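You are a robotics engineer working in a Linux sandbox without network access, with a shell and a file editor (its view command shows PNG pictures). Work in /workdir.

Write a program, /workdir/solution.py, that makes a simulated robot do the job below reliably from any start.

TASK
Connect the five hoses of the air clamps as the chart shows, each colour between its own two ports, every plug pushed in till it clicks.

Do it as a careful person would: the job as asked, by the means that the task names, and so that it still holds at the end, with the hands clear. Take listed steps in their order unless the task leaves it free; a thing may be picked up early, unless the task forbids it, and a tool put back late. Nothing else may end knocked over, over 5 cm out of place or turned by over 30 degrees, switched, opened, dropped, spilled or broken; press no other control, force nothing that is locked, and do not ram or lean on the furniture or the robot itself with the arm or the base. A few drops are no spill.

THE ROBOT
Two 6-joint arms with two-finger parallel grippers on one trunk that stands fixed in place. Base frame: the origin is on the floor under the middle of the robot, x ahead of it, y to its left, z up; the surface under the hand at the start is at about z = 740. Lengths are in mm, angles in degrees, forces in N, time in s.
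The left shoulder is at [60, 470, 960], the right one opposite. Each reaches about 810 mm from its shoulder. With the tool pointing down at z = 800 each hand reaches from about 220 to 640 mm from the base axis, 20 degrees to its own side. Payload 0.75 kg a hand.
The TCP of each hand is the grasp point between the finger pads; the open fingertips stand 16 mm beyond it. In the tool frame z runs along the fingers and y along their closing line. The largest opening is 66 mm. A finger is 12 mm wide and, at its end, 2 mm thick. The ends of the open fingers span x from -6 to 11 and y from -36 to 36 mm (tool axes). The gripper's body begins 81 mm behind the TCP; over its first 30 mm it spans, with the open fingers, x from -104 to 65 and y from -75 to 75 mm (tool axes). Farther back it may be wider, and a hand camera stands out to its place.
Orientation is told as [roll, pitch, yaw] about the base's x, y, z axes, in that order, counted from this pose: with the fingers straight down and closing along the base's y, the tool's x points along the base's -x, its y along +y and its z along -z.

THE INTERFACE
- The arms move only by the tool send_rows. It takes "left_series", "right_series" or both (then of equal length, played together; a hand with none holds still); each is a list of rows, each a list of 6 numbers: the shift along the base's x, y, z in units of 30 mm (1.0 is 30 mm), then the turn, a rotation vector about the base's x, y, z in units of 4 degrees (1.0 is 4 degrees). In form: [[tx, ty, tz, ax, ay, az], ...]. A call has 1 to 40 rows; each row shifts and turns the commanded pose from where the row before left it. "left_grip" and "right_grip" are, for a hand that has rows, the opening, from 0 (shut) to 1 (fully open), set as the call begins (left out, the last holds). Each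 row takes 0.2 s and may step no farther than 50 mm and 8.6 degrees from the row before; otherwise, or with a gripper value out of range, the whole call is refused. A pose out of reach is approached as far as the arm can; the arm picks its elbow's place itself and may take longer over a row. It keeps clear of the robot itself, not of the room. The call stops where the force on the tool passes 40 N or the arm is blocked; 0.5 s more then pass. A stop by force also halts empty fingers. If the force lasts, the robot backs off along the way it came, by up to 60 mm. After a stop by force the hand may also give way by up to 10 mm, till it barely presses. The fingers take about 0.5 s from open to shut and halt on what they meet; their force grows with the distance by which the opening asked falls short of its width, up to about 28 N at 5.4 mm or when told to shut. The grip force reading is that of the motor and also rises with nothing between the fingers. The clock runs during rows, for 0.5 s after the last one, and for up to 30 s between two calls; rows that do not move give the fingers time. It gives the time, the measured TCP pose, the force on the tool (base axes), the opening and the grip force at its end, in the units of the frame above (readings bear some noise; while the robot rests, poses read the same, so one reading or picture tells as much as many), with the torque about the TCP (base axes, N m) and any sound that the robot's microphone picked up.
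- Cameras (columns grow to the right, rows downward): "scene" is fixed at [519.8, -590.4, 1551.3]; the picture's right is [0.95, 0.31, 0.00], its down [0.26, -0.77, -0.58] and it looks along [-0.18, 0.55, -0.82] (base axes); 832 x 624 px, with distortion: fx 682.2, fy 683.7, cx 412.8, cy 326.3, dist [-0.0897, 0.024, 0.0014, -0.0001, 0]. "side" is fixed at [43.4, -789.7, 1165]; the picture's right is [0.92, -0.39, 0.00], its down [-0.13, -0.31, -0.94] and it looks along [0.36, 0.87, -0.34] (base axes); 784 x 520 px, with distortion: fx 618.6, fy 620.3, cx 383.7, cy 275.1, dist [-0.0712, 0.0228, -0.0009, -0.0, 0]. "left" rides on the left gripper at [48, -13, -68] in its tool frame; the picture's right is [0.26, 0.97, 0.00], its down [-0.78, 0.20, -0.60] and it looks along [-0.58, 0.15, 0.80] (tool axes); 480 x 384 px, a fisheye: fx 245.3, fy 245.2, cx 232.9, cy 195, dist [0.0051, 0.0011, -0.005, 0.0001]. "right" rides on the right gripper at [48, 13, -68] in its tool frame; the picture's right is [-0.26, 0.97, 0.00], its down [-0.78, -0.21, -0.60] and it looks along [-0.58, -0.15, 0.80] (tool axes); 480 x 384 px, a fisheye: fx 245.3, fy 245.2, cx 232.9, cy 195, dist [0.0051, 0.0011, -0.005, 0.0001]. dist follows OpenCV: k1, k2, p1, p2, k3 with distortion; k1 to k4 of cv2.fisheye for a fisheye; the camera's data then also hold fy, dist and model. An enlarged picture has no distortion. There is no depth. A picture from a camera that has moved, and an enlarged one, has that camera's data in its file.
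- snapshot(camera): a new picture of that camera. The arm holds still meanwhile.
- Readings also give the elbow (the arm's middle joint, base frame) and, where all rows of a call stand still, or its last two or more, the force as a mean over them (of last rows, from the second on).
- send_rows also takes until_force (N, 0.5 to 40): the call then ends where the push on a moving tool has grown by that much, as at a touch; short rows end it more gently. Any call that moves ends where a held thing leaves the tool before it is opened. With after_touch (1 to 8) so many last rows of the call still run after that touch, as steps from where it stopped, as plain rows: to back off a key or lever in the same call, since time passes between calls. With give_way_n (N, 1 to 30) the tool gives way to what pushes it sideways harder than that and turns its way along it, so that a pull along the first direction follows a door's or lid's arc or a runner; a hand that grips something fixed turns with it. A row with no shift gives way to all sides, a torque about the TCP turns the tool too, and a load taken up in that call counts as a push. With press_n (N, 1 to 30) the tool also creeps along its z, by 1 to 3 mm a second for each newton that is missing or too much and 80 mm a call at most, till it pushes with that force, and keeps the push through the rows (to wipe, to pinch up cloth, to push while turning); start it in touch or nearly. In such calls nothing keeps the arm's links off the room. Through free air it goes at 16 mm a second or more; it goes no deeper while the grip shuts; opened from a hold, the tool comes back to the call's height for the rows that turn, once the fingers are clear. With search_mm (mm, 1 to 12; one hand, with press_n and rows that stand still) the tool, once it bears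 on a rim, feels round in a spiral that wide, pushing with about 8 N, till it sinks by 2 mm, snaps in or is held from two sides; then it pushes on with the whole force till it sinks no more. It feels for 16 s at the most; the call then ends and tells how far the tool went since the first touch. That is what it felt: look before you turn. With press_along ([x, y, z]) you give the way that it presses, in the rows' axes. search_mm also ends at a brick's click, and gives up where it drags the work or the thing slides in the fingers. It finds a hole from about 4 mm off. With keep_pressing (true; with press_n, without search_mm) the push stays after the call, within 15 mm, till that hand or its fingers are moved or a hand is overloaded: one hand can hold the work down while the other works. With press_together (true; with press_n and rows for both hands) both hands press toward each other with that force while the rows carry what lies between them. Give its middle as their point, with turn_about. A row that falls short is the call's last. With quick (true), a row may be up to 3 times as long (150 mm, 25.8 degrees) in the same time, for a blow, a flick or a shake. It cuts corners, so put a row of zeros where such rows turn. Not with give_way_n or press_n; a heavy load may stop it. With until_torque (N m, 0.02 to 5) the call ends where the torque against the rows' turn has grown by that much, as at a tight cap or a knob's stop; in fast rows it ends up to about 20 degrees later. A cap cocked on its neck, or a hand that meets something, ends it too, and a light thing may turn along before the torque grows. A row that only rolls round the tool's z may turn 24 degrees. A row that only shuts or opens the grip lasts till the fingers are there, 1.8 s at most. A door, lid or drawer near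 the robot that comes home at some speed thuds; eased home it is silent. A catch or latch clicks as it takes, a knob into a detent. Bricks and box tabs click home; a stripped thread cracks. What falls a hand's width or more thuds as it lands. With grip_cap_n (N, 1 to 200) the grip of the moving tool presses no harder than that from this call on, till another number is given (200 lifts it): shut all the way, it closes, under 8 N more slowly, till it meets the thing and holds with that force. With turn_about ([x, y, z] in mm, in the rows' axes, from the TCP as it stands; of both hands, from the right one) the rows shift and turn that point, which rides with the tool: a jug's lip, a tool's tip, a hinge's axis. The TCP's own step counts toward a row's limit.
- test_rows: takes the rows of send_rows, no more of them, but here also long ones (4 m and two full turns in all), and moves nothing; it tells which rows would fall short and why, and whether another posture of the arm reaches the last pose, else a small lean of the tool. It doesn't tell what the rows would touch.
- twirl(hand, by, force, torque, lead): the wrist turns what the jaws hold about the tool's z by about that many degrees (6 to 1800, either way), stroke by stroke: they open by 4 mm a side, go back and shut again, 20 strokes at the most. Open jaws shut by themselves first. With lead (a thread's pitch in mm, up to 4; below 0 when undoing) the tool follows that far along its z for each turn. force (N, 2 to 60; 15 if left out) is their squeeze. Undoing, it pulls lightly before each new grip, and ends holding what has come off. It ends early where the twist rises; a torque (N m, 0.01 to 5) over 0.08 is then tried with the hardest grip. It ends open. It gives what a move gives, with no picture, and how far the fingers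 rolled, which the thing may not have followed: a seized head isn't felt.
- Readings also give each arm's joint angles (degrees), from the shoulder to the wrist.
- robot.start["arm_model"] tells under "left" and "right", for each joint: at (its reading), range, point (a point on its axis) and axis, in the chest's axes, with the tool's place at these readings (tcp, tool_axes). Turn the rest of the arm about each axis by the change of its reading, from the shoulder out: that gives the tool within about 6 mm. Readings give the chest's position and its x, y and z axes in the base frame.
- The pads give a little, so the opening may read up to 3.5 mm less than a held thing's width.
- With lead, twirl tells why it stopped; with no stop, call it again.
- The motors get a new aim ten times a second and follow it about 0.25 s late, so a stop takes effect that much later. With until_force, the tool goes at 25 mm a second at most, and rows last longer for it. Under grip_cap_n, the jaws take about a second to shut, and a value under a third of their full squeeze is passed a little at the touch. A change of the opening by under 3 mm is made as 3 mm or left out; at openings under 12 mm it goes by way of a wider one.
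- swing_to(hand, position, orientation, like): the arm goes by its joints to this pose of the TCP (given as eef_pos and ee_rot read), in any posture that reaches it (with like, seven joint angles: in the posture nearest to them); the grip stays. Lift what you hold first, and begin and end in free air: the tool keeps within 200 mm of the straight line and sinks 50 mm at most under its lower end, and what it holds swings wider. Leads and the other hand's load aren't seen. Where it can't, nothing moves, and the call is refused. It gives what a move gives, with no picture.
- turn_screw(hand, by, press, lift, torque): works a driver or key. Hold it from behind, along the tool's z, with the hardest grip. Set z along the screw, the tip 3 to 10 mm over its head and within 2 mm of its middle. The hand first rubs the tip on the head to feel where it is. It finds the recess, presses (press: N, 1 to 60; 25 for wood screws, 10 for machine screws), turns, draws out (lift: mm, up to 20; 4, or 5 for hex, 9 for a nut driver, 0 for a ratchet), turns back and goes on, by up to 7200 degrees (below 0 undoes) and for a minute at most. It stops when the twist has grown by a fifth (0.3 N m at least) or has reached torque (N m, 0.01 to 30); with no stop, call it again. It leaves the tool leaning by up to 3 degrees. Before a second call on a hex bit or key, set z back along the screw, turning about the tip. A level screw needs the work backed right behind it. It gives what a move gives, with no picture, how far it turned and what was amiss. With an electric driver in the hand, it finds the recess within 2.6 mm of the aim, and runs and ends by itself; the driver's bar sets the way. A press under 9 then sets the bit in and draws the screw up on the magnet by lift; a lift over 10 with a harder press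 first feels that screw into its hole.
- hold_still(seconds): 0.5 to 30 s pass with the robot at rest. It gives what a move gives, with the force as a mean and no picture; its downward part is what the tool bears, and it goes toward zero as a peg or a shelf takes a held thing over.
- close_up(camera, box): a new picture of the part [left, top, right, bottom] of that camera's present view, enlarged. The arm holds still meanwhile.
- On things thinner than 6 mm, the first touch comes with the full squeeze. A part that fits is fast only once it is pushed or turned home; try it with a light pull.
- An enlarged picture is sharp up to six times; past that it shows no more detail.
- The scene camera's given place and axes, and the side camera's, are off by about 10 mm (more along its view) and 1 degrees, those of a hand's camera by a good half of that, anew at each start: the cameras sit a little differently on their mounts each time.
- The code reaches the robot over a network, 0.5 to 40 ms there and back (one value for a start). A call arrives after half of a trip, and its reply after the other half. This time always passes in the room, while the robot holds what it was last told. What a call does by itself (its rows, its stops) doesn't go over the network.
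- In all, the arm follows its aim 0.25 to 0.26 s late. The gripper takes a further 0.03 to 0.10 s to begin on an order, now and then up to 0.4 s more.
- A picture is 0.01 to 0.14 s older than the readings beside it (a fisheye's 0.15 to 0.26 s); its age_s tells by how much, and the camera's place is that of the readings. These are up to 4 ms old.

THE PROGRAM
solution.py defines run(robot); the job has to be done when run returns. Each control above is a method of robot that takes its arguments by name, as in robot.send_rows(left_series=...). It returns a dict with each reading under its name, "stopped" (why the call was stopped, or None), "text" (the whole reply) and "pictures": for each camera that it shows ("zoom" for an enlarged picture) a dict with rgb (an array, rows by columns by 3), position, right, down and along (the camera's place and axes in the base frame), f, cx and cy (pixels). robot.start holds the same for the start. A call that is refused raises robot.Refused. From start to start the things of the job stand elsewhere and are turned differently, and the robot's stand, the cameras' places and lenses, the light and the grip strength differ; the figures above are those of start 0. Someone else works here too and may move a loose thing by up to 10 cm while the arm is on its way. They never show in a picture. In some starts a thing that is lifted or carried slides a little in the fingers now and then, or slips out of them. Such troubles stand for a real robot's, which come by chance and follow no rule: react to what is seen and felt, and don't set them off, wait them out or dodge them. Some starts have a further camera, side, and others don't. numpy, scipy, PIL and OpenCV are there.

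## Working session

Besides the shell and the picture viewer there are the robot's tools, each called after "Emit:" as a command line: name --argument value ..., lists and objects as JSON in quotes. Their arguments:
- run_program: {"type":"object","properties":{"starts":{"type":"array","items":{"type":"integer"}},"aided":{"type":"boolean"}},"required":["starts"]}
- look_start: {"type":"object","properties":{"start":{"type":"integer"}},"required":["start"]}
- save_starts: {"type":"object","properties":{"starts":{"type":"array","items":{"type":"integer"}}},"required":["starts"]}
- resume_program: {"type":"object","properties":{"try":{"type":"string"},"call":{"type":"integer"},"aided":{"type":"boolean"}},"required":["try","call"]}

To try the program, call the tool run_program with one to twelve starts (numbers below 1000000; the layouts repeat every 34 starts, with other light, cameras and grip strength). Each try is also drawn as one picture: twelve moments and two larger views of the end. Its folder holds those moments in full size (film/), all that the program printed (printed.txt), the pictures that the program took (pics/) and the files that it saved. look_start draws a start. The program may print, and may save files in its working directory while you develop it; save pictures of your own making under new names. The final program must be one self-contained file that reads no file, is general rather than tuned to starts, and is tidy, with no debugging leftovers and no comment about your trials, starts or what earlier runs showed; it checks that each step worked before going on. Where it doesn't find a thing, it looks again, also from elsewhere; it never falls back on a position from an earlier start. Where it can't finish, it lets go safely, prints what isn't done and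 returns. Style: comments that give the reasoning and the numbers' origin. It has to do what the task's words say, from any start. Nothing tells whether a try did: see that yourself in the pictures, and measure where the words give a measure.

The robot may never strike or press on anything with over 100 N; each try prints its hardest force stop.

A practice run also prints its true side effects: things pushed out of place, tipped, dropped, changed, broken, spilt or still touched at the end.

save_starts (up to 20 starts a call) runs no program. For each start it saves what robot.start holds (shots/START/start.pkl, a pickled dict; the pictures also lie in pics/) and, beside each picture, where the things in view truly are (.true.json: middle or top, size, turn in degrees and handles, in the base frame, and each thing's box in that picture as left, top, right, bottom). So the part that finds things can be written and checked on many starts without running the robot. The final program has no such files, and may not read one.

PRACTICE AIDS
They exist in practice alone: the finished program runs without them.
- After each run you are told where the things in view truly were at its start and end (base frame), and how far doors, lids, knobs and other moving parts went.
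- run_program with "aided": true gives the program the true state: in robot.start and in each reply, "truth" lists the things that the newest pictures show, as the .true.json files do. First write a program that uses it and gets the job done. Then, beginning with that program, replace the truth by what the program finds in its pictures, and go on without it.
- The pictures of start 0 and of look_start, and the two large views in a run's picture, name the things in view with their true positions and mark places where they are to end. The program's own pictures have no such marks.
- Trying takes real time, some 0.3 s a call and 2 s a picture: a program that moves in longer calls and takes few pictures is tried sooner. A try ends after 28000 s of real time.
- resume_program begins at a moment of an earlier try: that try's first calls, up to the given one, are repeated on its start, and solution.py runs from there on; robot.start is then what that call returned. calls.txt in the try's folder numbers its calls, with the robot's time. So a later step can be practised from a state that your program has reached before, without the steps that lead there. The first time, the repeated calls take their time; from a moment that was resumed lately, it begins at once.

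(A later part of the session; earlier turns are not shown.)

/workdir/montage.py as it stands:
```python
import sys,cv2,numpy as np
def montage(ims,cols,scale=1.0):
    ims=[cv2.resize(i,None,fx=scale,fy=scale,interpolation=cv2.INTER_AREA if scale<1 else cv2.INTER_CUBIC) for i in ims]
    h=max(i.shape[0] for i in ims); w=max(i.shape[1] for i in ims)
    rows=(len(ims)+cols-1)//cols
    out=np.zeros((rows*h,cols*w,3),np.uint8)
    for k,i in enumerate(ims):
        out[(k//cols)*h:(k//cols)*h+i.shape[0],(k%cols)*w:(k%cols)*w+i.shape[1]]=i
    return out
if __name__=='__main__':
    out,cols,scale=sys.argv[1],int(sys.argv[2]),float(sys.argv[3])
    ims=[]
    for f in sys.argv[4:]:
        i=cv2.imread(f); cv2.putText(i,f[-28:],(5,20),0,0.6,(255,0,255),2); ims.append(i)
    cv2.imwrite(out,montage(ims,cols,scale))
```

View /workdir/tmp/a.png

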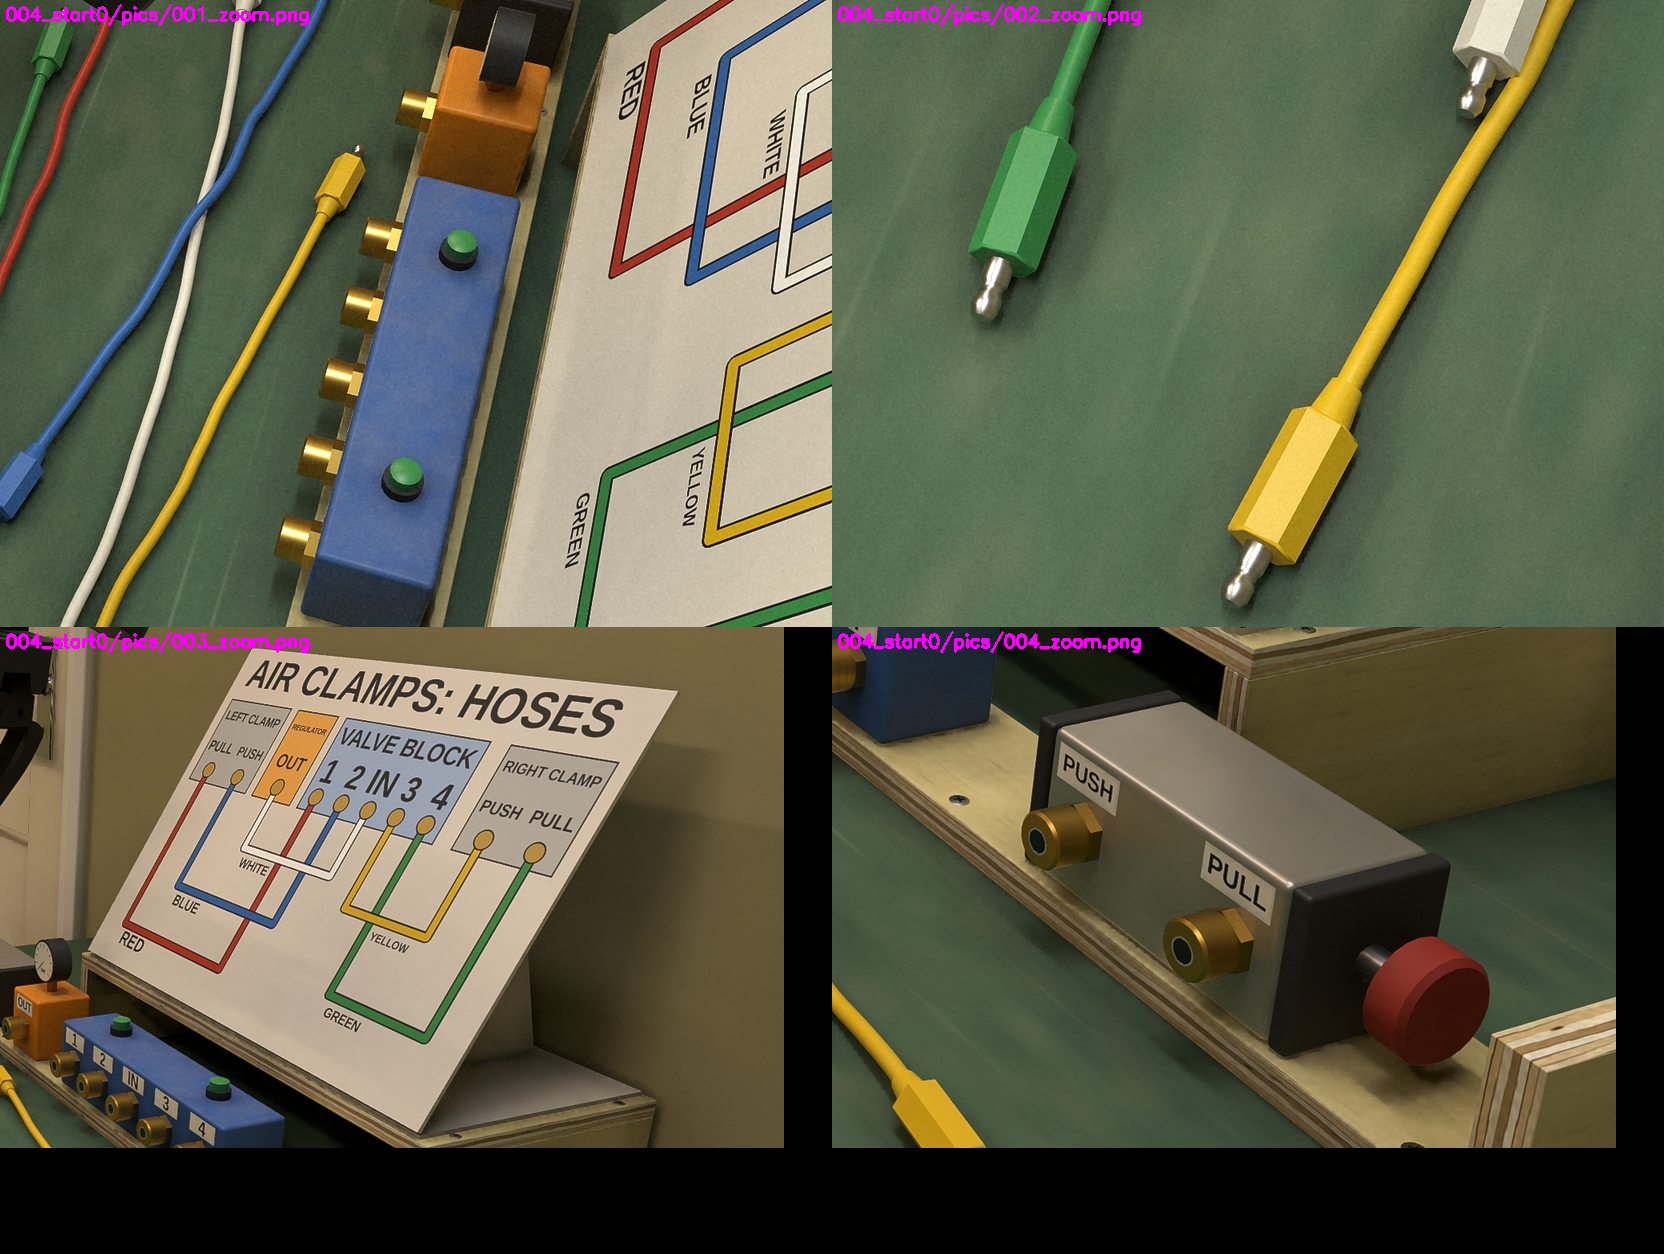

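View /workdir/tmp/b.png

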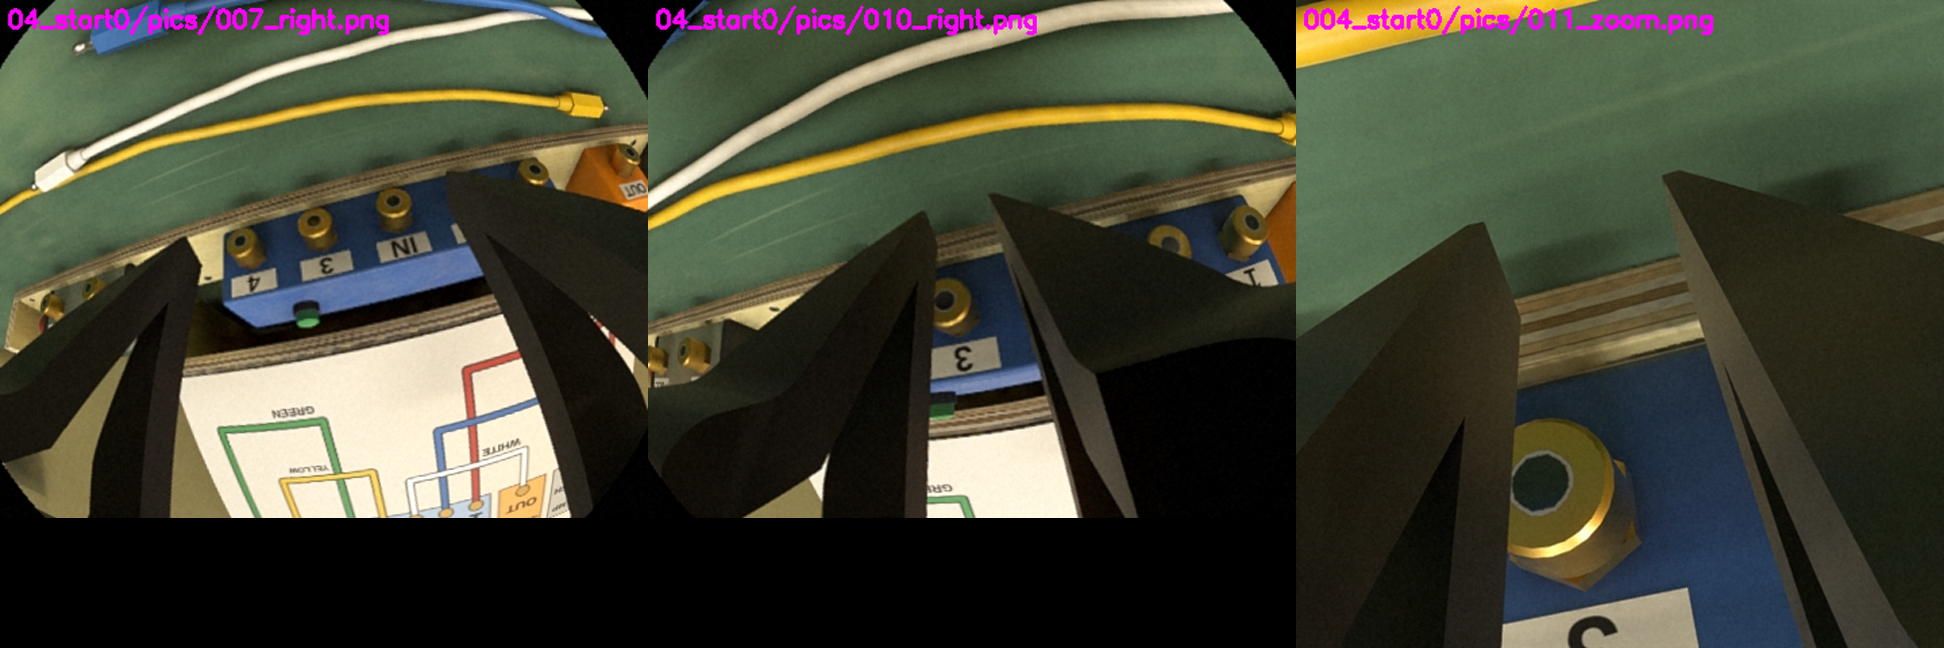

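View /workdir/tmp/c.png

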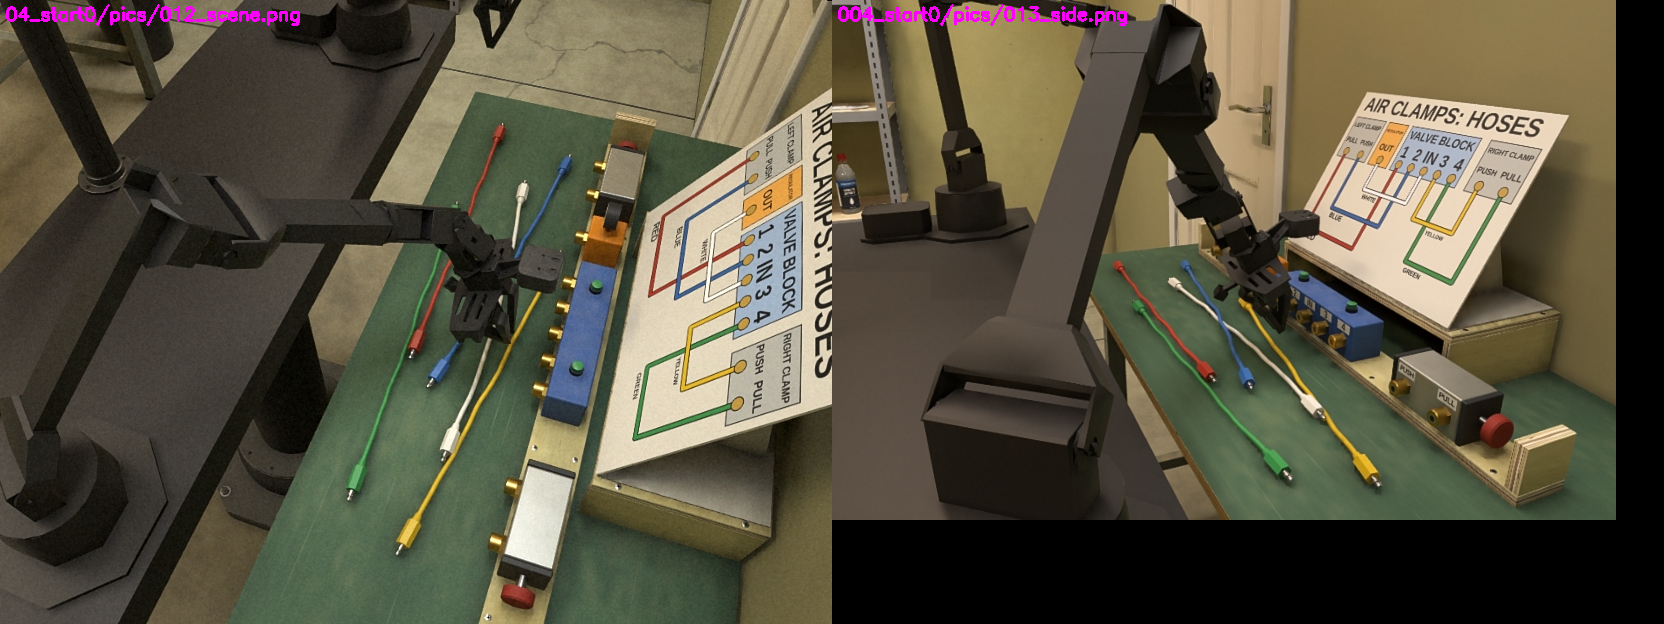

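```bash
cd /workdir; mkdir -p dev; cat > dev/base.py <<'E'
import numpy as np, time, os, sys, pickle
from scipy.spatial.transform import Rotation as Rot
R0=np.diag([-1.,1,-1])
def rot_of(e): return Rot.from_euler('xyz',e,degrees=True).as_matrix()@R0
def Rz(a):
    a=np.radians(a);c,s=np.cos(a),np.sin(a);return np.array([[c,-s,0],[s,c,0],[0,0,1]])
def Ry(a):
    a=np.radians(a);c,s=np.cos(a),np.sin(a);return np.array([[c,0,s],[0,1,0],[-s,0,c]])
def Rx(a):
    a=np.radians(a);c,s=np.cos(a),np.sin(a);return np.array([[1,0,0],[0,c,-s],[0,s,c]])
SG={'left':-1,'right':1}
L1,L2,L3,OFF=305.94,300.,199.7,11.31
def fk(h,q):
    s=SG[h]; A=Rz(s*q[0])
    w=np.array([60,-470*s,960.])+A@(L1*Ry(q[1]+OFF)[:,2]+L2*Ry(q[1]+q[2])[:,2])
    R=A@Ry(q[1]+q[2])@Rz(s*q[3])@Ry(q[4])@Rz(s*q[5])
    return w+L3*R[:,2],R
def ik(h,p,R):
    s=SG[h]; w=p-L3*R[:,2]-np.array([60,-470*s,960.])
    az=np.degrees(np.arctan2(w[1],w[0])); r=np.hypot(w[0],w[1]); d=np.hypot(r,w[2])
    if d>L1+L2: return None
    el=np.degrees(np.arctan2(r,w[2]))
    a=np.degrees(np.arccos((L1**2+d*d-L2**2)/(2*L1*d))); b=np.degrees(np.arccos((L2**2+d*d-L1**2)/(2*L2*d)))
    q2=el-a-OFF; q3=el+b-q2
    M=(Rz(az)@Ry(q2+q3)).T@R
    q5=np.degrees(np.arccos(np.clip(M[2,2],-1,1))); q4=np.degrees(np.arctan2(M[1,2],M[0,2])); q6=np.degrees(np.arctan2(M[2,1],-M[2,0]))
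    return np.array([s*az,q2,q3,s*q4,q5,s*q6])
class Dev:
    def __init__(s,robot):
        s.r=robot; st=robot.start; s.last=st; s.log=[]
        s.cur={h:(np.array(st[h+'_eef_pos']),rot_of(st[h+'_ee_rot'])) for h in ['left','right']}
    def pose(s,h): return np.array(s.last[h+'_eef_pos']),rot_of(s.last[h+'_ee_rot'])
    def go(s,h,p,R,step=30,rstep=6,tail=0,tag='',**kw):
        p=np.array(p,float); R=np.array(R,float)
        if R.ndim==1: R=rot_of(R)
        p0,Rc=s.cur[h]
        dv=Rot.from_matrix(R@Rc.T).as_rotvec(degrees=True)
        n=int(max(1,np.ceil(np.linalg.norm(p-p0)/step),np.ceil(np.linalg.norm(dv)/rstep)))
        rows=[list((p-p0)/n/30)+list(dv/n/4)]*n+[[0]*6]*tail
        r=s.r.send_rows(**{h+'_series':rows},**kw)
        s.cur[h]=(p,R); s.last=r
        s.log.append(('go',h,tag,p,R,{k:v for k,v in r.items() if k!='pictures'}))
        return r
    def pic(s,cam,box=None,tag=''):
        r=s.r.snapshot(camera=cam) if box is None else s.r.close_up(camera=cam,box=box)
        p=r['pictures'][cam if box is None else 'zoom']
        s.log.append(('pic',cam,tag,box,p,r.get('truth'),{k:v for k,v in s.last.items() if k!='pictures'}))
        return p
    def save(s): pickle.dump(s.log,open('log.pkl','wb'))
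E
cat > dev/e1.py <<'E'
def run(robot):
    d=Dev(robot)
    d.go('left',[330,300,1000],[0,0,0])
    P=np.array([440,-85,790.]);E=[0,-30,0]
    d.go('right',P+[-30,0,60],E); d.pic('right',tag='w')
    d.go('right',P,E); d.pic('right',tag='w')
    for ax in range(3):
        off=0
        for st in [2]*8+[-2]*16+[2]*8:
            off+=st
            p=P.copy(); p[ax]+=off
            d.go('right',p,E,tag='s%d'%ax)
            if off%4==0: d.pic('right',[90,90,390,330],tag='s%d'%ax)
    d.save()
E
cat dev/base.py dev/e1.py > solution.py
```

```text
(no output)
```

Emit:
run_program --starts '[0]'

```text
start 0: the program ran to its end; ended at 77 s after 149 calls; force stops 0; side effects: none; picture: runs/005_start0/film.png
truly, at the start (base frame, mm): green air hose middle [317.0, -69.0, 744.0]; green hose plug middle [308.0, 167.0, 747.0], turned -44.0 degrees; green hose plug middle [327.0, -305.0, 747.0], turned 23.0 degrees; red air hose middle [330.0, 148.0, 744.0]; red hose plug middle [327.0, 384.0, 747.0], turned -35.0 degrees; red hose plug middle [332.0, -88.0, 747.0], turned -88.0 degrees; yellow air hose middle [448.0, -116.0, 744.0]; yellow hose plug middle [485.0, 117.0, 747.0], turned 136.0 degrees; yellow hose plug middle [411.0, -349.0, 747.0], turned 114.0 degrees; blue air hose middle [421.0, 107.0, 746.0]; blue hose plug middle [456.0, 340.0, 747.0], turned 71.0 degrees; blue hose plug middle [375.0, -124.0, 747.0], turned -20.0 degrees; white air hose middle [421.0, 16.0, 745.0]; white hose plug middle [402.0, 251.0, 747.0], turned 4.0 degrees; white hose plug middle [421.0, -219.0, 747.0], turned 178.0 degrees; hose chart middle [693.0, -35.0, 963.0], turned -90.0 degrees
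truly, at the end (base frame, mm): green air hose middle [317.0, -69.0, 744.0]; green hose plug middle [308.0, 167.0, 747.0], turned -44.0 degrees; green hose plug middle [327.0, -305.0, 747.0], turned 23.0 degrees; red air hose middle [330.0, 148.0, 744.0]; red hose plug middle [327.0, 384.0, 747.0], turned -35.0 degrees; red hose plug middle [332.0, -88.0, 747.0], turned -88.0 degrees; yellow air hose middle [448.0, -116.0, 744.0]; yellow hose plug middle [485.0, 117.0, 747.0], turned 136.0 degrees; yellow hose plug middle [411.0, -349.0, 747.0], turned 114.0 degrees; blue air hose middle [421.0, 107.0, 746.0]; blue hose plug middle [456.0, 340.0, 747.0], turned 71.0 degrees; blue hose plug middle [375.0, -124.0, 747.0], turned -20.0 degrees; white air hose middle [421.0, 16.0, 745.0]; white hose plug middle [402.0, 251.0, 747.0], turned 4.0 degrees; white hose plug middle [421.0, -219.0, 747.0], turned 178.0 degrees; hose chart middle [693.0, -35.0, 963.0], turned -90.0 degrees
```

```bash
cd /workdir; cat > dev/a1.py <<'E'
import sys; sys.path.insert(0,'dev')
from base import *
np.set_printoptions(precision=2,suppress=True,linewidth=200)
L=pickle.load(open(sys.argv[1]+'/log.pkl','rb'))
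for e in L:
    if e[0]=='go' and e[2].startswith('s'):
        h=e[1]; r=e[5]
        qc=ik(h,e[3],e[4]); qm=ik(h,np.array(r[h+'_eef_pos']),rot_of(r[h+'_ee_rot']))
        print(e[2],e[3],np.array(r[h+'_eef_pos']),np.array(r[h+'_ee_rot']),'dq',qc-qm,np.array(r[h+'_wrist_force']))
print(qm,r[h+'_joint angles'])
E
python3 dev/a1.py runs/005_start0
```

```text
s0 [442. -85. 790.] [434.4 -87.3 788.7] [ -0.4 -30.    0.9] dq [-0.57  0.81 -1.97  0.94  0.66 -0.9 ] [-6.8 -6.8  2.6]
s0 [444. -85. 790.] [436.9 -87.1 788.3] [ -0.2 -30.    0.7] dq [-0.5   0.75 -1.93  0.93  0.81 -1.02] [-5.5 -7.8  2.2]
s0 [446. -85. 790.] [439.3 -87.4 788.6] [ -0.1 -30.    0.6] dq [-0.43  0.81 -1.98  0.9   0.9  -1.01] [-6.1 -6.9  1.8]
s0 [448. -85. 790.] [441.5 -86.9 788.3] [ -0.1 -30.    0.7] dq [-0.43  0.72 -1.88  0.87  0.93 -0.89] [-5.7 -6.3  2. ]
s0 [450. -85. 790.] [444.  -87.4 788.3] [ -0.1 -30.    0.7] dq [-0.34  0.75 -1.92  0.87  1.   -0.83] [-6.5 -8.5  2.3]
s0 [452. -85. 790.] [446.  -87.8 788.2] [ -0.2 -30.    0.6] dq [-0.35  0.72 -1.9   0.9   0.85 -0.94] [-6.3 -7.3  3.3]
s0 [454. -85. 790.] [448.4 -87.2 789. ] [ -0.1 -30.    0.6] dq [-0.32  0.76 -1.78  0.75  0.84 -0.74] [-6.9 -7.6  2.4]
s0 [456. -85. 790.] [449.7 -86.9 789.5] [ -0.1 -30.    0.7] dq [-0.39  0.87 -1.89  0.73  0.85 -0.7 ] [-6.6 -7.5  1.5]
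s0 [454. -85. 790.] [450.5 -87.1 789.4] [ -0.2 -30.1   0.7] dq [-0.17  0.59 -1.37  0.72  0.7  -0.41] [-0.6  0.3  1.9]
s0 [452. -85. 790.] [450.5 -87.6 789.1] [ -0.2 -30.1   0.6] dq [ 0.04  0.4  -1.07  0.62  0.66 -0.19] [3.5 3.1 1.2]
s0 [450. -85. 790.] [448.9 -89.9 787.1] [ -0.5 -29.9   0.6] dq [ 0.23  0.26 -1.19  0.57  0.62 -0.09] [ 5.2  5.5 -0.3]
s0 [448. -85. 790.] [448.1 -91.1 785.9] [ -0.6 -29.9   0.5] dq [ 0.39  0.09 -1.13  0.68  0.64 -0.17] [ 4.5  5.4 -0.3]
s0 [446. -85. 790.] [445.8 -91.  784.4] [ -0.7 -29.8   0.6] dq [ 0.37 -0.11 -1.06  0.64  0.66 -0.12] [ 5.7  5.6 -1.4]
s0 [444. -85. 790.] [444.2 -91.6 783.1] [ -0.8 -29.7   0.6] dq [ 0.45 -0.28 -0.99  0.58  0.67 -0.04] [ 5.2  6.6 -3.2]
s0 [442. -85. 790.] [441.  -91.3 781.4] [ -0.9 -29.6   0.7] dq [ 0.33 -0.45 -1.03  0.61  0.71 -0.17] [ 6.5  6.4 -3.1]
s0 [440. -85. 790.] [438.6 -92.3 780. ] [ -1.1 -29.5   0.8] dq [ 0.35 -0.54 -1.16  0.66  0.72 -0.19] [ 7.8  8.3 -4.8]
s0 [438. -85. 790.] [437.  -92.1 778.9] [ -1.2 -29.5   0.8] dq [ 0.35 -0.78 -0.95  0.7   0.64 -0.24] [ 7.7  8.4 -4.8]
s0 [436. -85. 790.] [434.3 -91.7 779.3] [ -1.2 -29.5   0.9] dq [ 0.27 -0.7  -1.02  0.69  0.64 -0.22] [ 7.7  8.1 -5.6]
s0 [434. -85. 790.] [432.4 -91.4 779.2] [ -1.2 -29.5   0.9] dq [ 0.25 -0.76 -0.93  0.67  0.61 -0.2 ] [ 6.2  8.9 -4.8]
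s0 [432. -85. 790.] [431.  -92.2 778.1] [ -1.2 -29.5   0.8] dq [ 0.36 -0.88 -0.97  0.79  0.73 -0.36] [ 7.   8.4 -4.8]
s0 [430. -85. 790.] [429.  -91.9 778.3] [ -1.2 -29.5   0.8] dq [ 0.34 -0.89 -0.9   0.75  0.68 -0.32] [ 6.2  8.6 -4.2]
s0 [428. -85. 790.] [426.7 -91.8 779.4] [ -1.1 -29.5   0.8] dq [ 0.32 -0.7  -1.01  0.67  0.72 -0.24] [ 7.3  8.6 -5.6]
s0 [426. -85. 790.] [424.5 -92.7 779. ] [ -1.2 -29.5   0.8] dq [ 0.34 -0.67 -1.18  0.8   0.73 -0.38] [ 6.9  8.  -4.7]
s0 [424. -85. 790.] [422.6 -91.9 779.1] [ -1.1 -29.5   0.8] dq [ 0.32 -0.73 -1.05  0.72  0.76 -0.31] [ 7.   8.5 -5.4]
s0 [426. -85. 790.] [422.5 -91.9 779.6] [ -1.1 -29.6   0.8] dq [ 0.08 -0.48 -1.46  1.03  0.78 -0.83] [ 2.   2.  -3.5]
s0 [428. -85. 790.] [422.5 -91.7 779.9] [ -1.  -29.5   0.7] dq [-0.09 -0.28 -1.74  0.94  0.8  -1.03] [-0.4 -0.4 -3.3]
s0 [430. -85. 790.] [423.  -90.3 780.8] [ -0.9 -29.5   0.9] dq [-0.29 -0.13 -1.83  0.87  0.85 -0.94] [-3.9 -2.6 -2. ]
s0 [432. -85. 790.] [424.4 -89.4 782.4] [ -0.8 -29.6   1. ] dq [-0.41  0.09 -1.91  0.9   0.84 -0.92] [-3.3 -3.2 -1.6]
s0 [434. -85. 790.] [426.8 -89.2 783.5] [ -0.7 -29.7   0.9] dq [-0.4   0.2  -1.9   0.95  0.82 -0.98] [-4.1 -3.8 -0.9]
s0 [436. -85. 790.] [429.2 -88.4 785.5] [ -0.5 -29.8   0.9] dq [-0.39  0.42 -1.87  0.87  0.85 -0.82] [-4.5 -5.2  0.2]
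s0 [438. -85. 790.] [431.  -88.9 786.3] [ -0.5 -29.8   0.8] dq [-0.38  0.58 -2.    0.85  0.78 -0.87] [-5.2 -5.1  1.3]
s0 [440. -85. 790.] [433.5 -87.7 788.2] [ -0.2 -30.    0.8] dq [-0.4   0.76 -1.99  0.95  0.94 -0.88] [-6.2 -7.4  3.5]
s1 [440. -83. 790.] [434.8 -86.5 788.2] [ -0.1 -30.1   0.6] dq [-0.24  0.76 -2.02  1.11  1.06 -1.05] [-6.2 -8.2  2.5]
s1 [440. -81. 790.] [435.9 -85.6 788.4] [ -0.2 -30.    0.5] dq [-0.07  0.76 -1.92  0.88  0.92 -0.77] [-5.1 -7.4  2.7]
s1 [440. -79. 790.] [436.3 -84.9 787.8] [ -0.2 -30.    0.3] dq [ 0.04  0.77 -2.1   1.    1.   -1.01] [-6.2 -8.4  2. ]
s1 [440. -77. 790.] [437.5 -83.2 788.5] [ -0.1 -30.    0.1] dq [ 0.18  0.79 -1.97  0.86  0.95 -0.89] [-5.3 -8.4  2.9]
s1 [440. -75. 790.] [438.  -82.8 788.2] [ -0.1 -30.    0. ] dq [ 0.32  0.9  -2.25  0.97  1.12 -1.01] [-4.8 -9.   2.8]
s1 [440. -73. 790.] [439.2 -80.4 788.2] [ -0.1 -30.   -0.1] dq [ 0.4   0.73 -1.9   0.83  0.97 -0.85] [-5.1 -8.9  2.8]
s1 [440. -71. 790.] [439.5 -78.5 788.7] [ -0.1 -30.   -0.1] dq [ 0.43  0.78 -1.89  0.77  0.93 -0.75] [-5.2 -9.   2.3]
s1 [440. -69. 790.] [439.8 -76.8 788.2] [ -0.1 -30.1  -0.1] dq [ 0.45  0.74 -1.98  1.    1.06 -0.95] [-5.1 -8.1  2.5]
s1 [440. -71. 790.] [439.8 -76.7 788.2] [ -0.1 -30.1  -0.1] dq [ 0.3   0.47 -1.43  0.82  0.77 -0.83] [-2.8 -3.4  1.9]
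s1 [440. -73. 790.] [439.6 -76.2 787.9] [  0.  -30.1   0. ] dq [ 0.15  0.2  -0.95  0.67  0.68 -0.68] [ 2.6  4.3 -0.7]
s1 [440. -75. 790.] [438.  -78.1 785.5] [ -0.3 -29.9   0.5] dq [ 0.04  0.01 -1.06  0.62  0.77 -0.43] [ 2.5  5.8 -1.3]
s1 [440. -77. 790.] [436.3 -80.4 782.6] [ -0.7 -29.7   0.9] dq [-0.1  -0.26 -1.14  0.64  0.75 -0.36] [ 4.5  7.6 -3. ]
s1 [440. -79. 790.] [435.1 -81.4 781. ] [ -0.9 -29.7   1.2] dq [-0.3  -0.5  -1.05  0.8   0.72 -0.46] [ 4.8  6.9 -3.6]
s1 [440. -81. 790.] [434.4 -82.6 779.4] [ -1.1 -29.5   1.5] dq [-0.38 -0.77 -0.81  0.55  0.62 -0.09] [ 6.1  9.3 -3.8]
s1 [440. -83. 790.] [434.1 -85.3 778.7] [ -1.2 -29.5   1.5] dq [-0.39 -0.79 -0.95  0.71  0.64 -0.28] [ 5.4  9.2 -5.3]
s1 [440. -85. 790.] [434.2 -87.5 779.5] [ -1.2 -29.5   1.5] dq [-0.36 -0.69 -0.98  0.66  0.59 -0.19] [ 6.   9.9 -4.5]
s1 [440. -87. 790.] [434.2 -88.8 779.4] [ -1.2 -29.5   1.6] dq [-0.4  -0.77 -0.85  0.63  0.58 -0.09] [ 6.7  8.6 -4.6]
s1 [440. -89. 790.] [434.5 -90.9 779.3] [ -1.2 -29.5   1.6] dq [-0.36 -0.8  -0.82  0.63  0.6  -0.07] [ 6.   9.1 -5.2]
s1 [440. -91. 790.] [434.1 -93.1 779.5] [ -1.2 -29.5   1.6] dq [-0.39 -0.72 -0.94  0.68  0.61 -0.14] [ 6.5 10.1 -3.8]
s1 [440. -93. 790.] [434.  -95.6 779. ] [ -1.2 -29.5   1.6] dq [-0.36 -0.72 -1.07  0.8   0.72 -0.27] [ 5.7  8.9 -4.5]
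s1 [440. -95. 790.] [434.1 -97.5 779.3] [ -1.2 -29.5   1.6] dq [-0.36 -0.71 -1.03  0.77  0.68 -0.22] [ 5.5  9.8 -5.5]
s1 [440. -97. 790.] [ 433.9 -100.2  779.6] [ -1.2 -29.5   1.5] dq [-0.34 -0.6  -1.18  0.83  0.67 -0.35] [ 5.8  8.2 -6.3]
s1 [440. -99. 790.] [ 433.4 -102.   779.3] [ -1.1 -29.5   1.5] dq [-0.38 -0.59 -1.3   0.91  0.83 -0.49] [ 6.   9.2 -5.4]
s1 [ 440. -101.  790.] [ 433.9 -103.8  779.9] [ -1.1 -29.5   1.5] dq [-0.34 -0.58 -1.16  0.8   0.74 -0.32] [ 6.1  9.2 -5.4]
s1 [440. -99. 790.] [ 433.9 -104.   780. ] [ -1.1 -29.5   1.5] dq [-0.18 -0.31 -1.68  0.99  1.01 -0.43] [ 1.7  2.9 -3.4]
s1 [440. -97. 790.] [ 434.3 -103.8  781.1] [ -1.1 -29.5   1.2] dq [-0.05 -0.06 -1.92  0.97  0.91 -0.55] [-1.9 -3.2 -2.6]
s1 [440. -95. 790.] [ 435.4 -102.8  782.6] [ -0.9 -29.6   0.9] dq [ 0.12  0.19 -2.07  1.01  0.99 -0.66] [-2.3 -5.1 -1.1]
s1 [440. -93. 790.] [ 436.8 -101.   784.7] [ -0.6 -29.7   0.5] dq [ 0.27  0.4  -2.02  0.89  0.98 -0.67] [-2.9 -5.3 -0.1]
s1 [440. -91. 790.] [438.6 -99.1 787.7] [ -0.3 -29.9   0. ] dq [ 0.41  0.67 -1.88  0.84  0.82 -0.79] [-4.6 -7.7  1. ]
s1 [440. -89. 790.] [438.6 -96.7 788.8] [ -0.1 -30.1   0. ] dq [ 0.37  0.86 -2.07  1.11  1.03 -1.04] [-5.2 -8.1  1.8]
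s1 [440. -87. 790.] [438.5 -94.5 789.7] [ -0.1 -30.1   0. ] dq [ 0.34  0.96 -2.05  1.01  0.93 -0.93] [-5.2 -7.9  2.6]
s1 [440. -85. 790.] [438.4 -92.5 788.5] [ -0.2 -30.1   0.1] dq [ 0.31  0.81 -2.04  1.12  0.97 -1.01] [-4.6 -9.2  3.2]
s2 [440. -85. 792.] [438.3 -92.5 788.9] [ -0.3 -29.9   0.1] dq [ 0.34  0.57 -1.88  0.86  0.91 -0.81] [-4.8 -7.3  1.4]
s2 [440. -85. 794.] [437.9 -93.  788.7] [ -0.5 -29.8   0.2] dq [ 0.33  0.34 -1.89  0.93  0.94 -0.89] [-4.  -4.9 -0.3]
s2 [440. -85. 796.] [437.1 -93.5 788.4] [ -0.8 -29.6   0.3] dq [ 0.28  0.08 -1.85  0.83  0.81 -0.85] [-2.4 -4.2 -2.2]
s2 [440. -85. 798.] [436.9 -94.  788.4] [ -0.9 -29.5   0.3] dq [ 0.3  -0.13 -1.88  0.87  0.89 -0.95] [-1.4 -3.3 -3.2]
s2 [440. -85. 800.] [436.6 -94.  788.4] [ -1.1 -29.4   0.6] dq [ 0.29 -0.36 -1.85  0.88  0.98 -0.79] [ 0.1 -0.6 -4.2]
s2 [440. -85. 802.] [436.4 -94.5 788.5] [ -1.2 -29.3   0.7] dq [ 0.32 -0.53 -1.93  0.91  1.13 -0.79] [ 1.1  1.8 -6. ]
s2 [440. -85. 804.] [436.  -94.9 789.3] [ -1.5 -29.2   0.8] dq [ 0.27 -0.69 -1.85  0.88  0.91 -0.75] [ 1.2 -1.3 -5.4]
s2 [440. -85. 806.] [436.3 -94.3 791.4] [ -1.3 -29.3   0.7] dq [ 0.27 -0.7  -1.85  0.99  1.08 -0.92] [ 1.6  0.8 -6.2]
s2 [440. -85. 804.] [436.4 -94.1 791.7] [ -1.3 -29.3   0.7] dq [ 0.26 -0.47 -1.76  0.76  0.82 -0.63] [ 1.9  2.2 -4.1]
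s2 [440. -85. 802.] [436.7 -93.7 792.1] [ -1.2 -29.4   0.9] dq [ 0.28 -0.17 -1.81  0.7   0.85 -0.29] [ 0.8  0.8 -1.1]
s2 [440. -85. 800.] [437.1 -93.2 792.4] [ -1.1 -29.6   0.8] dq [ 0.24  0.04 -1.75  0.8   0.71 -0.4 ] [ 0.8  0.1 -1.3]
s2 [440. -85. 798.] [437.3 -92.4 792.4] [ -0.9 -29.7   0.8] dq [ 0.23  0.25 -1.73  0.74  0.73 -0.28] [ 0.4 -1.   0. ]
s2 [440. -85. 796.] [437.7 -91.9 792.7] [ -0.7 -29.8   0.6] dq [ 0.23  0.47 -1.67  0.66  0.62 -0.27] [ 0.1 -1.1  1.5]
s2 [440. -85. 794.] [438.1 -91.3 793.3] [ -0.4 -30.    0.4] dq [ 0.21  0.77 -1.71  0.74  0.64 -0.42] [-0.1 -1.5  0.8]
s2 [440. -85. 792.] [438.5 -90.6 793.2] [ -0.2 -30.1   0.4] dq [ 0.22  0.96 -1.69  0.68  0.69 -0.28] [-1.3 -2.5  2.2]
s2 [440. -85. 790.] [438.5 -90.3 791.1] [ -0.2 -30.1   0.5] dq [ 0.21  0.93 -1.66  0.68  0.73 -0.2 ] [-2.6 -4.3  4. ]
s2 [440. -85. 788.] [438.3 -90.6 788.1] [ -0.3 -30.1   0.6] dq [ 0.2   0.84 -1.73  0.83  0.8  -0.31] [-2.7 -3.8  3.8]
s2 [440. -85. 786.] [438.3 -90.4 786.3] [ -0.3 -30.1   0.6] dq [ 0.19  0.84 -1.68  0.8   0.75 -0.28] [-3.1 -3.9  3.7]
s2 [440. -85. 784.] [438.5 -90.7 784.5] [ -0.3 -30.1   0.6] dq [ 0.23  0.88 -1.72  0.81  0.77 -0.25] [-3.3 -3.8  3.2]
s2 [440. -85. 782.] [438.2 -90.5 783. ] [ -0.2 -30.1   0.5] dq [ 0.2   0.96 -1.77  0.78  0.78 -0.33] [-3.2 -3.6  3.4]
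s2 [440. -85. 780.] [438.3 -90.4 780.4] [ -0.2 -30.1   0.5] dq [ 0.2   0.86 -1.72  0.83  0.82 -0.39] [-2.9 -4.5  3.8]
s2 [440. -85. 778.] [438.4 -90.3 779.2] [ -0.2 -30.1   0.4] dq [ 0.19  0.92 -1.64  0.74  0.66 -0.36] [-1.9 -4.2  3.8]
s2 [440. -85. 776.] [438.1 -90.6 776.1] [ -0.4 -30.    0.5] dq [ 0.18  0.78 -1.58  0.68  0.55 -0.28] [-4.  -6.9  3.8]
s2 [440. -85. 774.] [437.8 -90.6 774.2] [ -0.4 -30.    0.6] dq [ 0.16  0.83 -1.68  0.72  0.62 -0.25] [-3.5 -4.9  3.1]
s2 [440. -85. 776.] [437.8 -90.6 774. ] [ -0.4 -30.    0.6] dq [ 0.16  0.56 -1.66  0.93  0.82 -0.52] [-2.4 -4.4  1.4]
s2 [440. -85. 778.] [437.4 -90.9 773.7] [ -0.4 -29.9   0.4] dq [ 0.15  0.3  -1.66  0.98  0.89 -0.85] [-0.5 -3.6 -0.1]
s2 [440. -85. 780.] [437.3 -91.  773.7] [ -0.4 -29.9   0.4] dq [ 0.14  0.07 -1.69  1.19  1.09 -1.11] [ 1.5  1.  -2.2]
s2 [440. -85. 782.] [436.9 -91.5 773.6] [ -0.6 -29.7   0.5] dq [ 0.16 -0.16 -1.64  1.04  1.07 -0.96] [ 1.9  1.8 -3.1]
s2 [440. -85. 784.] [436.6 -91.9 773.6] [ -0.8 -29.6   0.5] dq [ 0.14 -0.42 -1.56  1.05  0.99 -1.06] [ 2.7  3.9 -5.8]
s2 [440. -85. 786.] [436.3 -92.3 773.2] [ -1.1 -29.4   0.8] dq [ 0.16 -0.71 -1.47  0.92  0.98 -0.76] [ 2.6  3.9 -6.2]
s2 [440. -85. 788.] [435.8 -92.6 774.4] [ -1.2 -29.3   0.9] dq [ 0.15 -0.75 -1.55  0.86  1.   -0.68] [ 2.1  1.9 -6.4]
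s2 [440. -85. 790.] [436.4 -92.2 778. ] [ -1.  -29.5   0.7] dq [ 0.14 -0.59 -1.56  1.02  1.01 -0.92] [ 3.3  4.5 -5.8]
[ 53.81  41.16  89.29 -40.13  38.85  82.84] [53.8, 41.2, 0.0, 89.2, -40.0, 38.9, 82.7]
```

```bash
cd /workdir; python3 - <<'E'
import pickle,cv2
from montage import montage
L=pickle.load(open('runs/005_start0/log.pkl','rb'))
P=[e for e in L if e[0]=='pic']
print(len(P), P[2][4]['rgb'].shape, P[2][4]['f'],P[2][4]['cx'],P[2][4]['cy'])
cv2.imwrite('tmp/a.png',montage([P[i][4]['rgb'][:,:,::-1] for i in [0,1,2,21]],2,1.6))
E
```

```text
50 (480, 480, 3) 300.3 224.4 210.8
```

View /workdir/tmp/a.png

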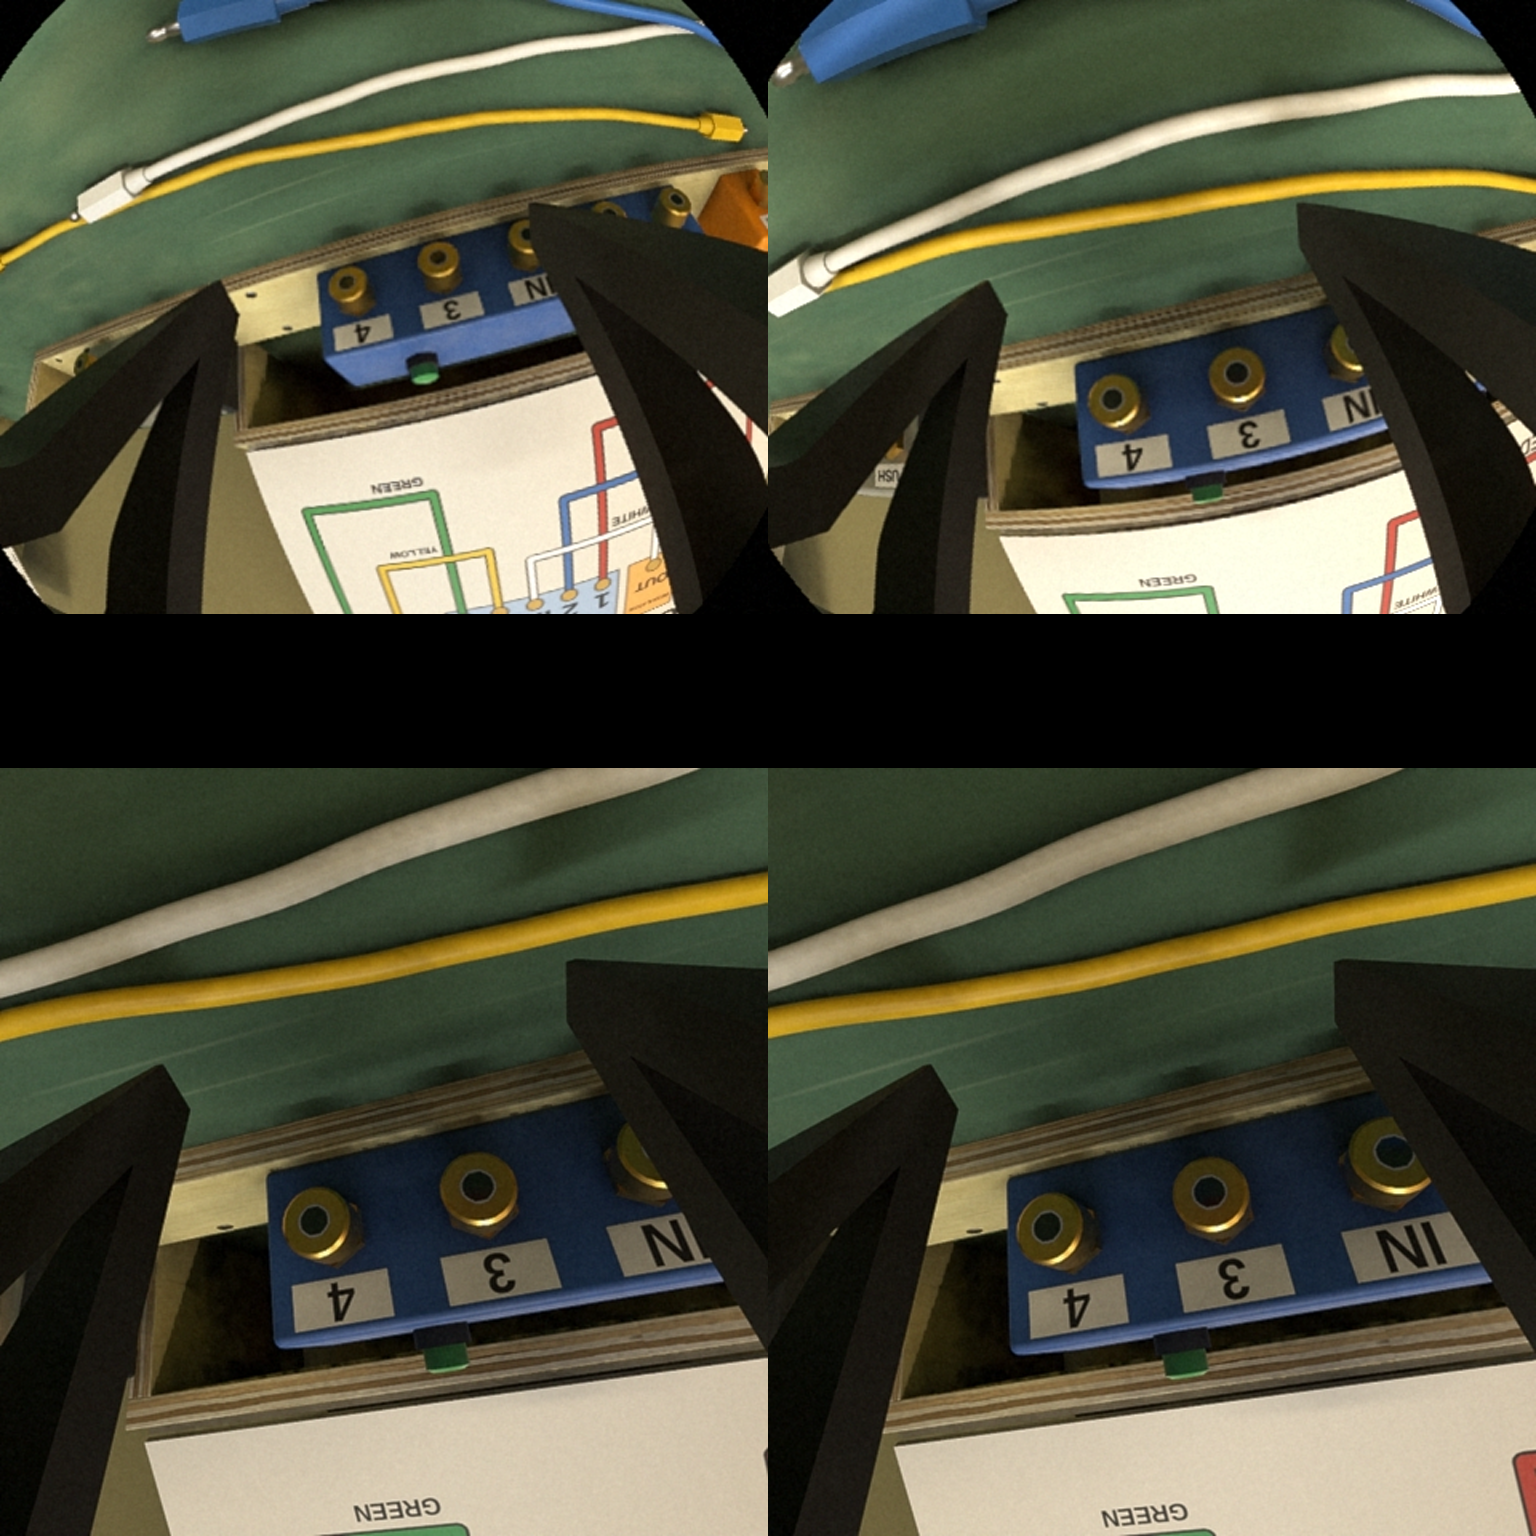

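```bash
cd /workdir; cat > dev/e2.py <<'E'
def run(robot):
    d=Dev(robot)
    B=[130,110,350,300]
    for h,sg in (('right',-1),('left',1)):
        o='left' if h=='right' else 'right'
        d.go(o,[300,-sg*330,1000],[0,0,0])
        d.go(h,[380,sg*330,900],[0,-30,0])
        for (x,z,pit,yaw,roll) in [(440,795,-30,0,0),(420,860,-25,0,0),(450,810,-30,20,0),(450,810,-30,-20,0),(445,800,-30,0,20)]:
            ys=[330,280,230,170,110,60,10,-30]
            for y in ys:
                p=np.array([x,sg*y,z]);R=Rz(yaw)@Rx(roll*-sg*-1*-1 if False else -sg*roll)@rot_of([0,pit,0])
                q=ik(h,p,R)
                if q is None or q[1]>66: continue
                d.go(h,p,R,tag='sv'); d.pic(h,B,tag='sv')
            d.go(h,[380,sg*200,900],[0,-30,0])
        d.go(h,[300,sg*330,1000],[0,0,0])
    for c,bs in (('scene',[[560,120,660,240],[520,230,640,330],[510,330,630,440],[470,450,600,620]]),('side',[[360,220,470,310],[440,260,560,360],[530,340,700,470]])):
        d.pic(c,tag='fix')
        for b in bs: d.pic(c,b,tag='fix')
    d.save()
E
cat dev/base.py dev/e2.py > solution.py
```

```text
(no output)
```

Emit:
run_program --starts '[0]'

```text
start 0: the program ran to its end; ended at 117 s after 181 calls; force stops 0; side effects: none; picture: runs/006_start0/film.png
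truly, at the start (base frame, mm): green air hose middle [317.0, -69.0, 744.0]; green hose plug middle [308.0, 167.0, 747.0], turned -44.0 degrees; green hose plug middle [327.0, -305.0, 747.0], turned 23.0 degrees; red air hose middle [330.0, 148.0, 744.0]; red hose plug middle [327.0, 384.0, 747.0], turned -35.0 degrees; red hose plug middle [332.0, -88.0, 747.0], turned -88.0 degrees; yellow air hose middle [448.0, -116.0, 744.0]; yellow hose plug middle [485.0, 117.0, 747.0], turned 136.0 degrees; yellow hose plug middle [411.0, -349.0, 747.0], turned 114.0 degrees; blue air hose middle [421.0, 107.0, 746.0]; blue hose plug middle [456.0, 340.0, 747.0], turned 71.0 degrees; blue hose plug middle [375.0, -124.0, 747.0], turned -20.0 degrees; white air hose middle [421.0, 16.0, 745.0]; white hose plug middle [402.0, 251.0, 747.0], turned 4.0 degrees; white hose plug middle [421.0, -219.0, 747.0], turned 178.0 degrees; hose chart middle [693.0, -35.0, 963.0], turned -90.0 degrees
truly, at the end (base frame, mm): green air hose middle [317.0, -69.0, 744.0]; green hose plug middle [308.0, 167.0, 747.0], turned -44.0 degrees; green hose plug middle [327.0, -305.0, 747.0], turned 23.0 degrees; red air hose middle [330.0, 148.0, 744.0]; red hose plug middle [327.0, 384.0, 747.0], turned -35.0 degrees; red hose plug middle [332.0, -88.0, 747.0], turned -88.0 degrees; yellow air hose middle [448.0, -116.0, 744.0]; yellow hose plug middle [485.0, 117.0, 747.0], turned 136.0 degrees; yellow hose plug middle [411.0, -349.0, 747.0], turned 114.0 degrees; blue air hose middle [421.0, 107.0, 746.0]; blue hose plug middle [456.0, 340.0, 747.0], turned 71.0 degrees; blue hose plug middle [375.0, -124.0, 747.0], turned -20.0 degrees; white air hose middle [421.0, 16.0, 745.0]; white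 hose plug middle [402.0, 251.0, 747.0], turned 4.0 degrees; white hose plug middle [421.0, -219.0, 747.0], turned 178.0 degrees
```

```bash
cd /workdir; python3 - <<'E'
import pickle,cv2
from montage import montage
L=pickle.load(open('runs/006_start0/log.pkl','rb'))
P=[e for e in L if e[0]=='pic' and e[2]=='sv']
print(len(P), P[2][4]['rgb'].shape, P[2][4]['f'],P[2][4]['cx'],P[2][4]['cy'],[e[1][0] for e in P])
ims=[]
for i,e in enumerate(P):
    im=e[4]['rgb'][::-1,::-1,::-1].copy(); cv2.putText(im,str(i),(5,30),0,1,(255,0,255),2); ims.append(im)
n=[e[1] for e in P].index('left')
cv2.imwrite('tmp/a.png',montage(ims[:8]+ims[n:n+8],4,1))
E
```

```text
78 (480, 480, 3) 465.4 221.9 215.4 ['r', 'r', 'r', 'r', 'r', 'r', 'r', 'r', 'r', 'r', 'r', 'r', 'r', 'r', 'r', 'r', 'r', 'r', 'r', 'r', 'r', 'r', 'r', 'r', 'r', 'r', 'r', 'r', 'r', 'r', 'r', 'r', 'r', 'r', 'r', 'r', 'r', 'r', 'r', 'l', 'l', 'l', 'l', 'l', 'l', 'l', 'l', 'l', 'l', 'l', 'l', 'l', 'l', 'l', 'l', 'l', 'l', 'l', 'l', 'l', 'l', 'l', 'l', 'l', 'l', 'l', 'l', 'l', 'l', 'l', 'l', 'l', 'l', 'l', 'l', 'l', 'l', 'l']
```

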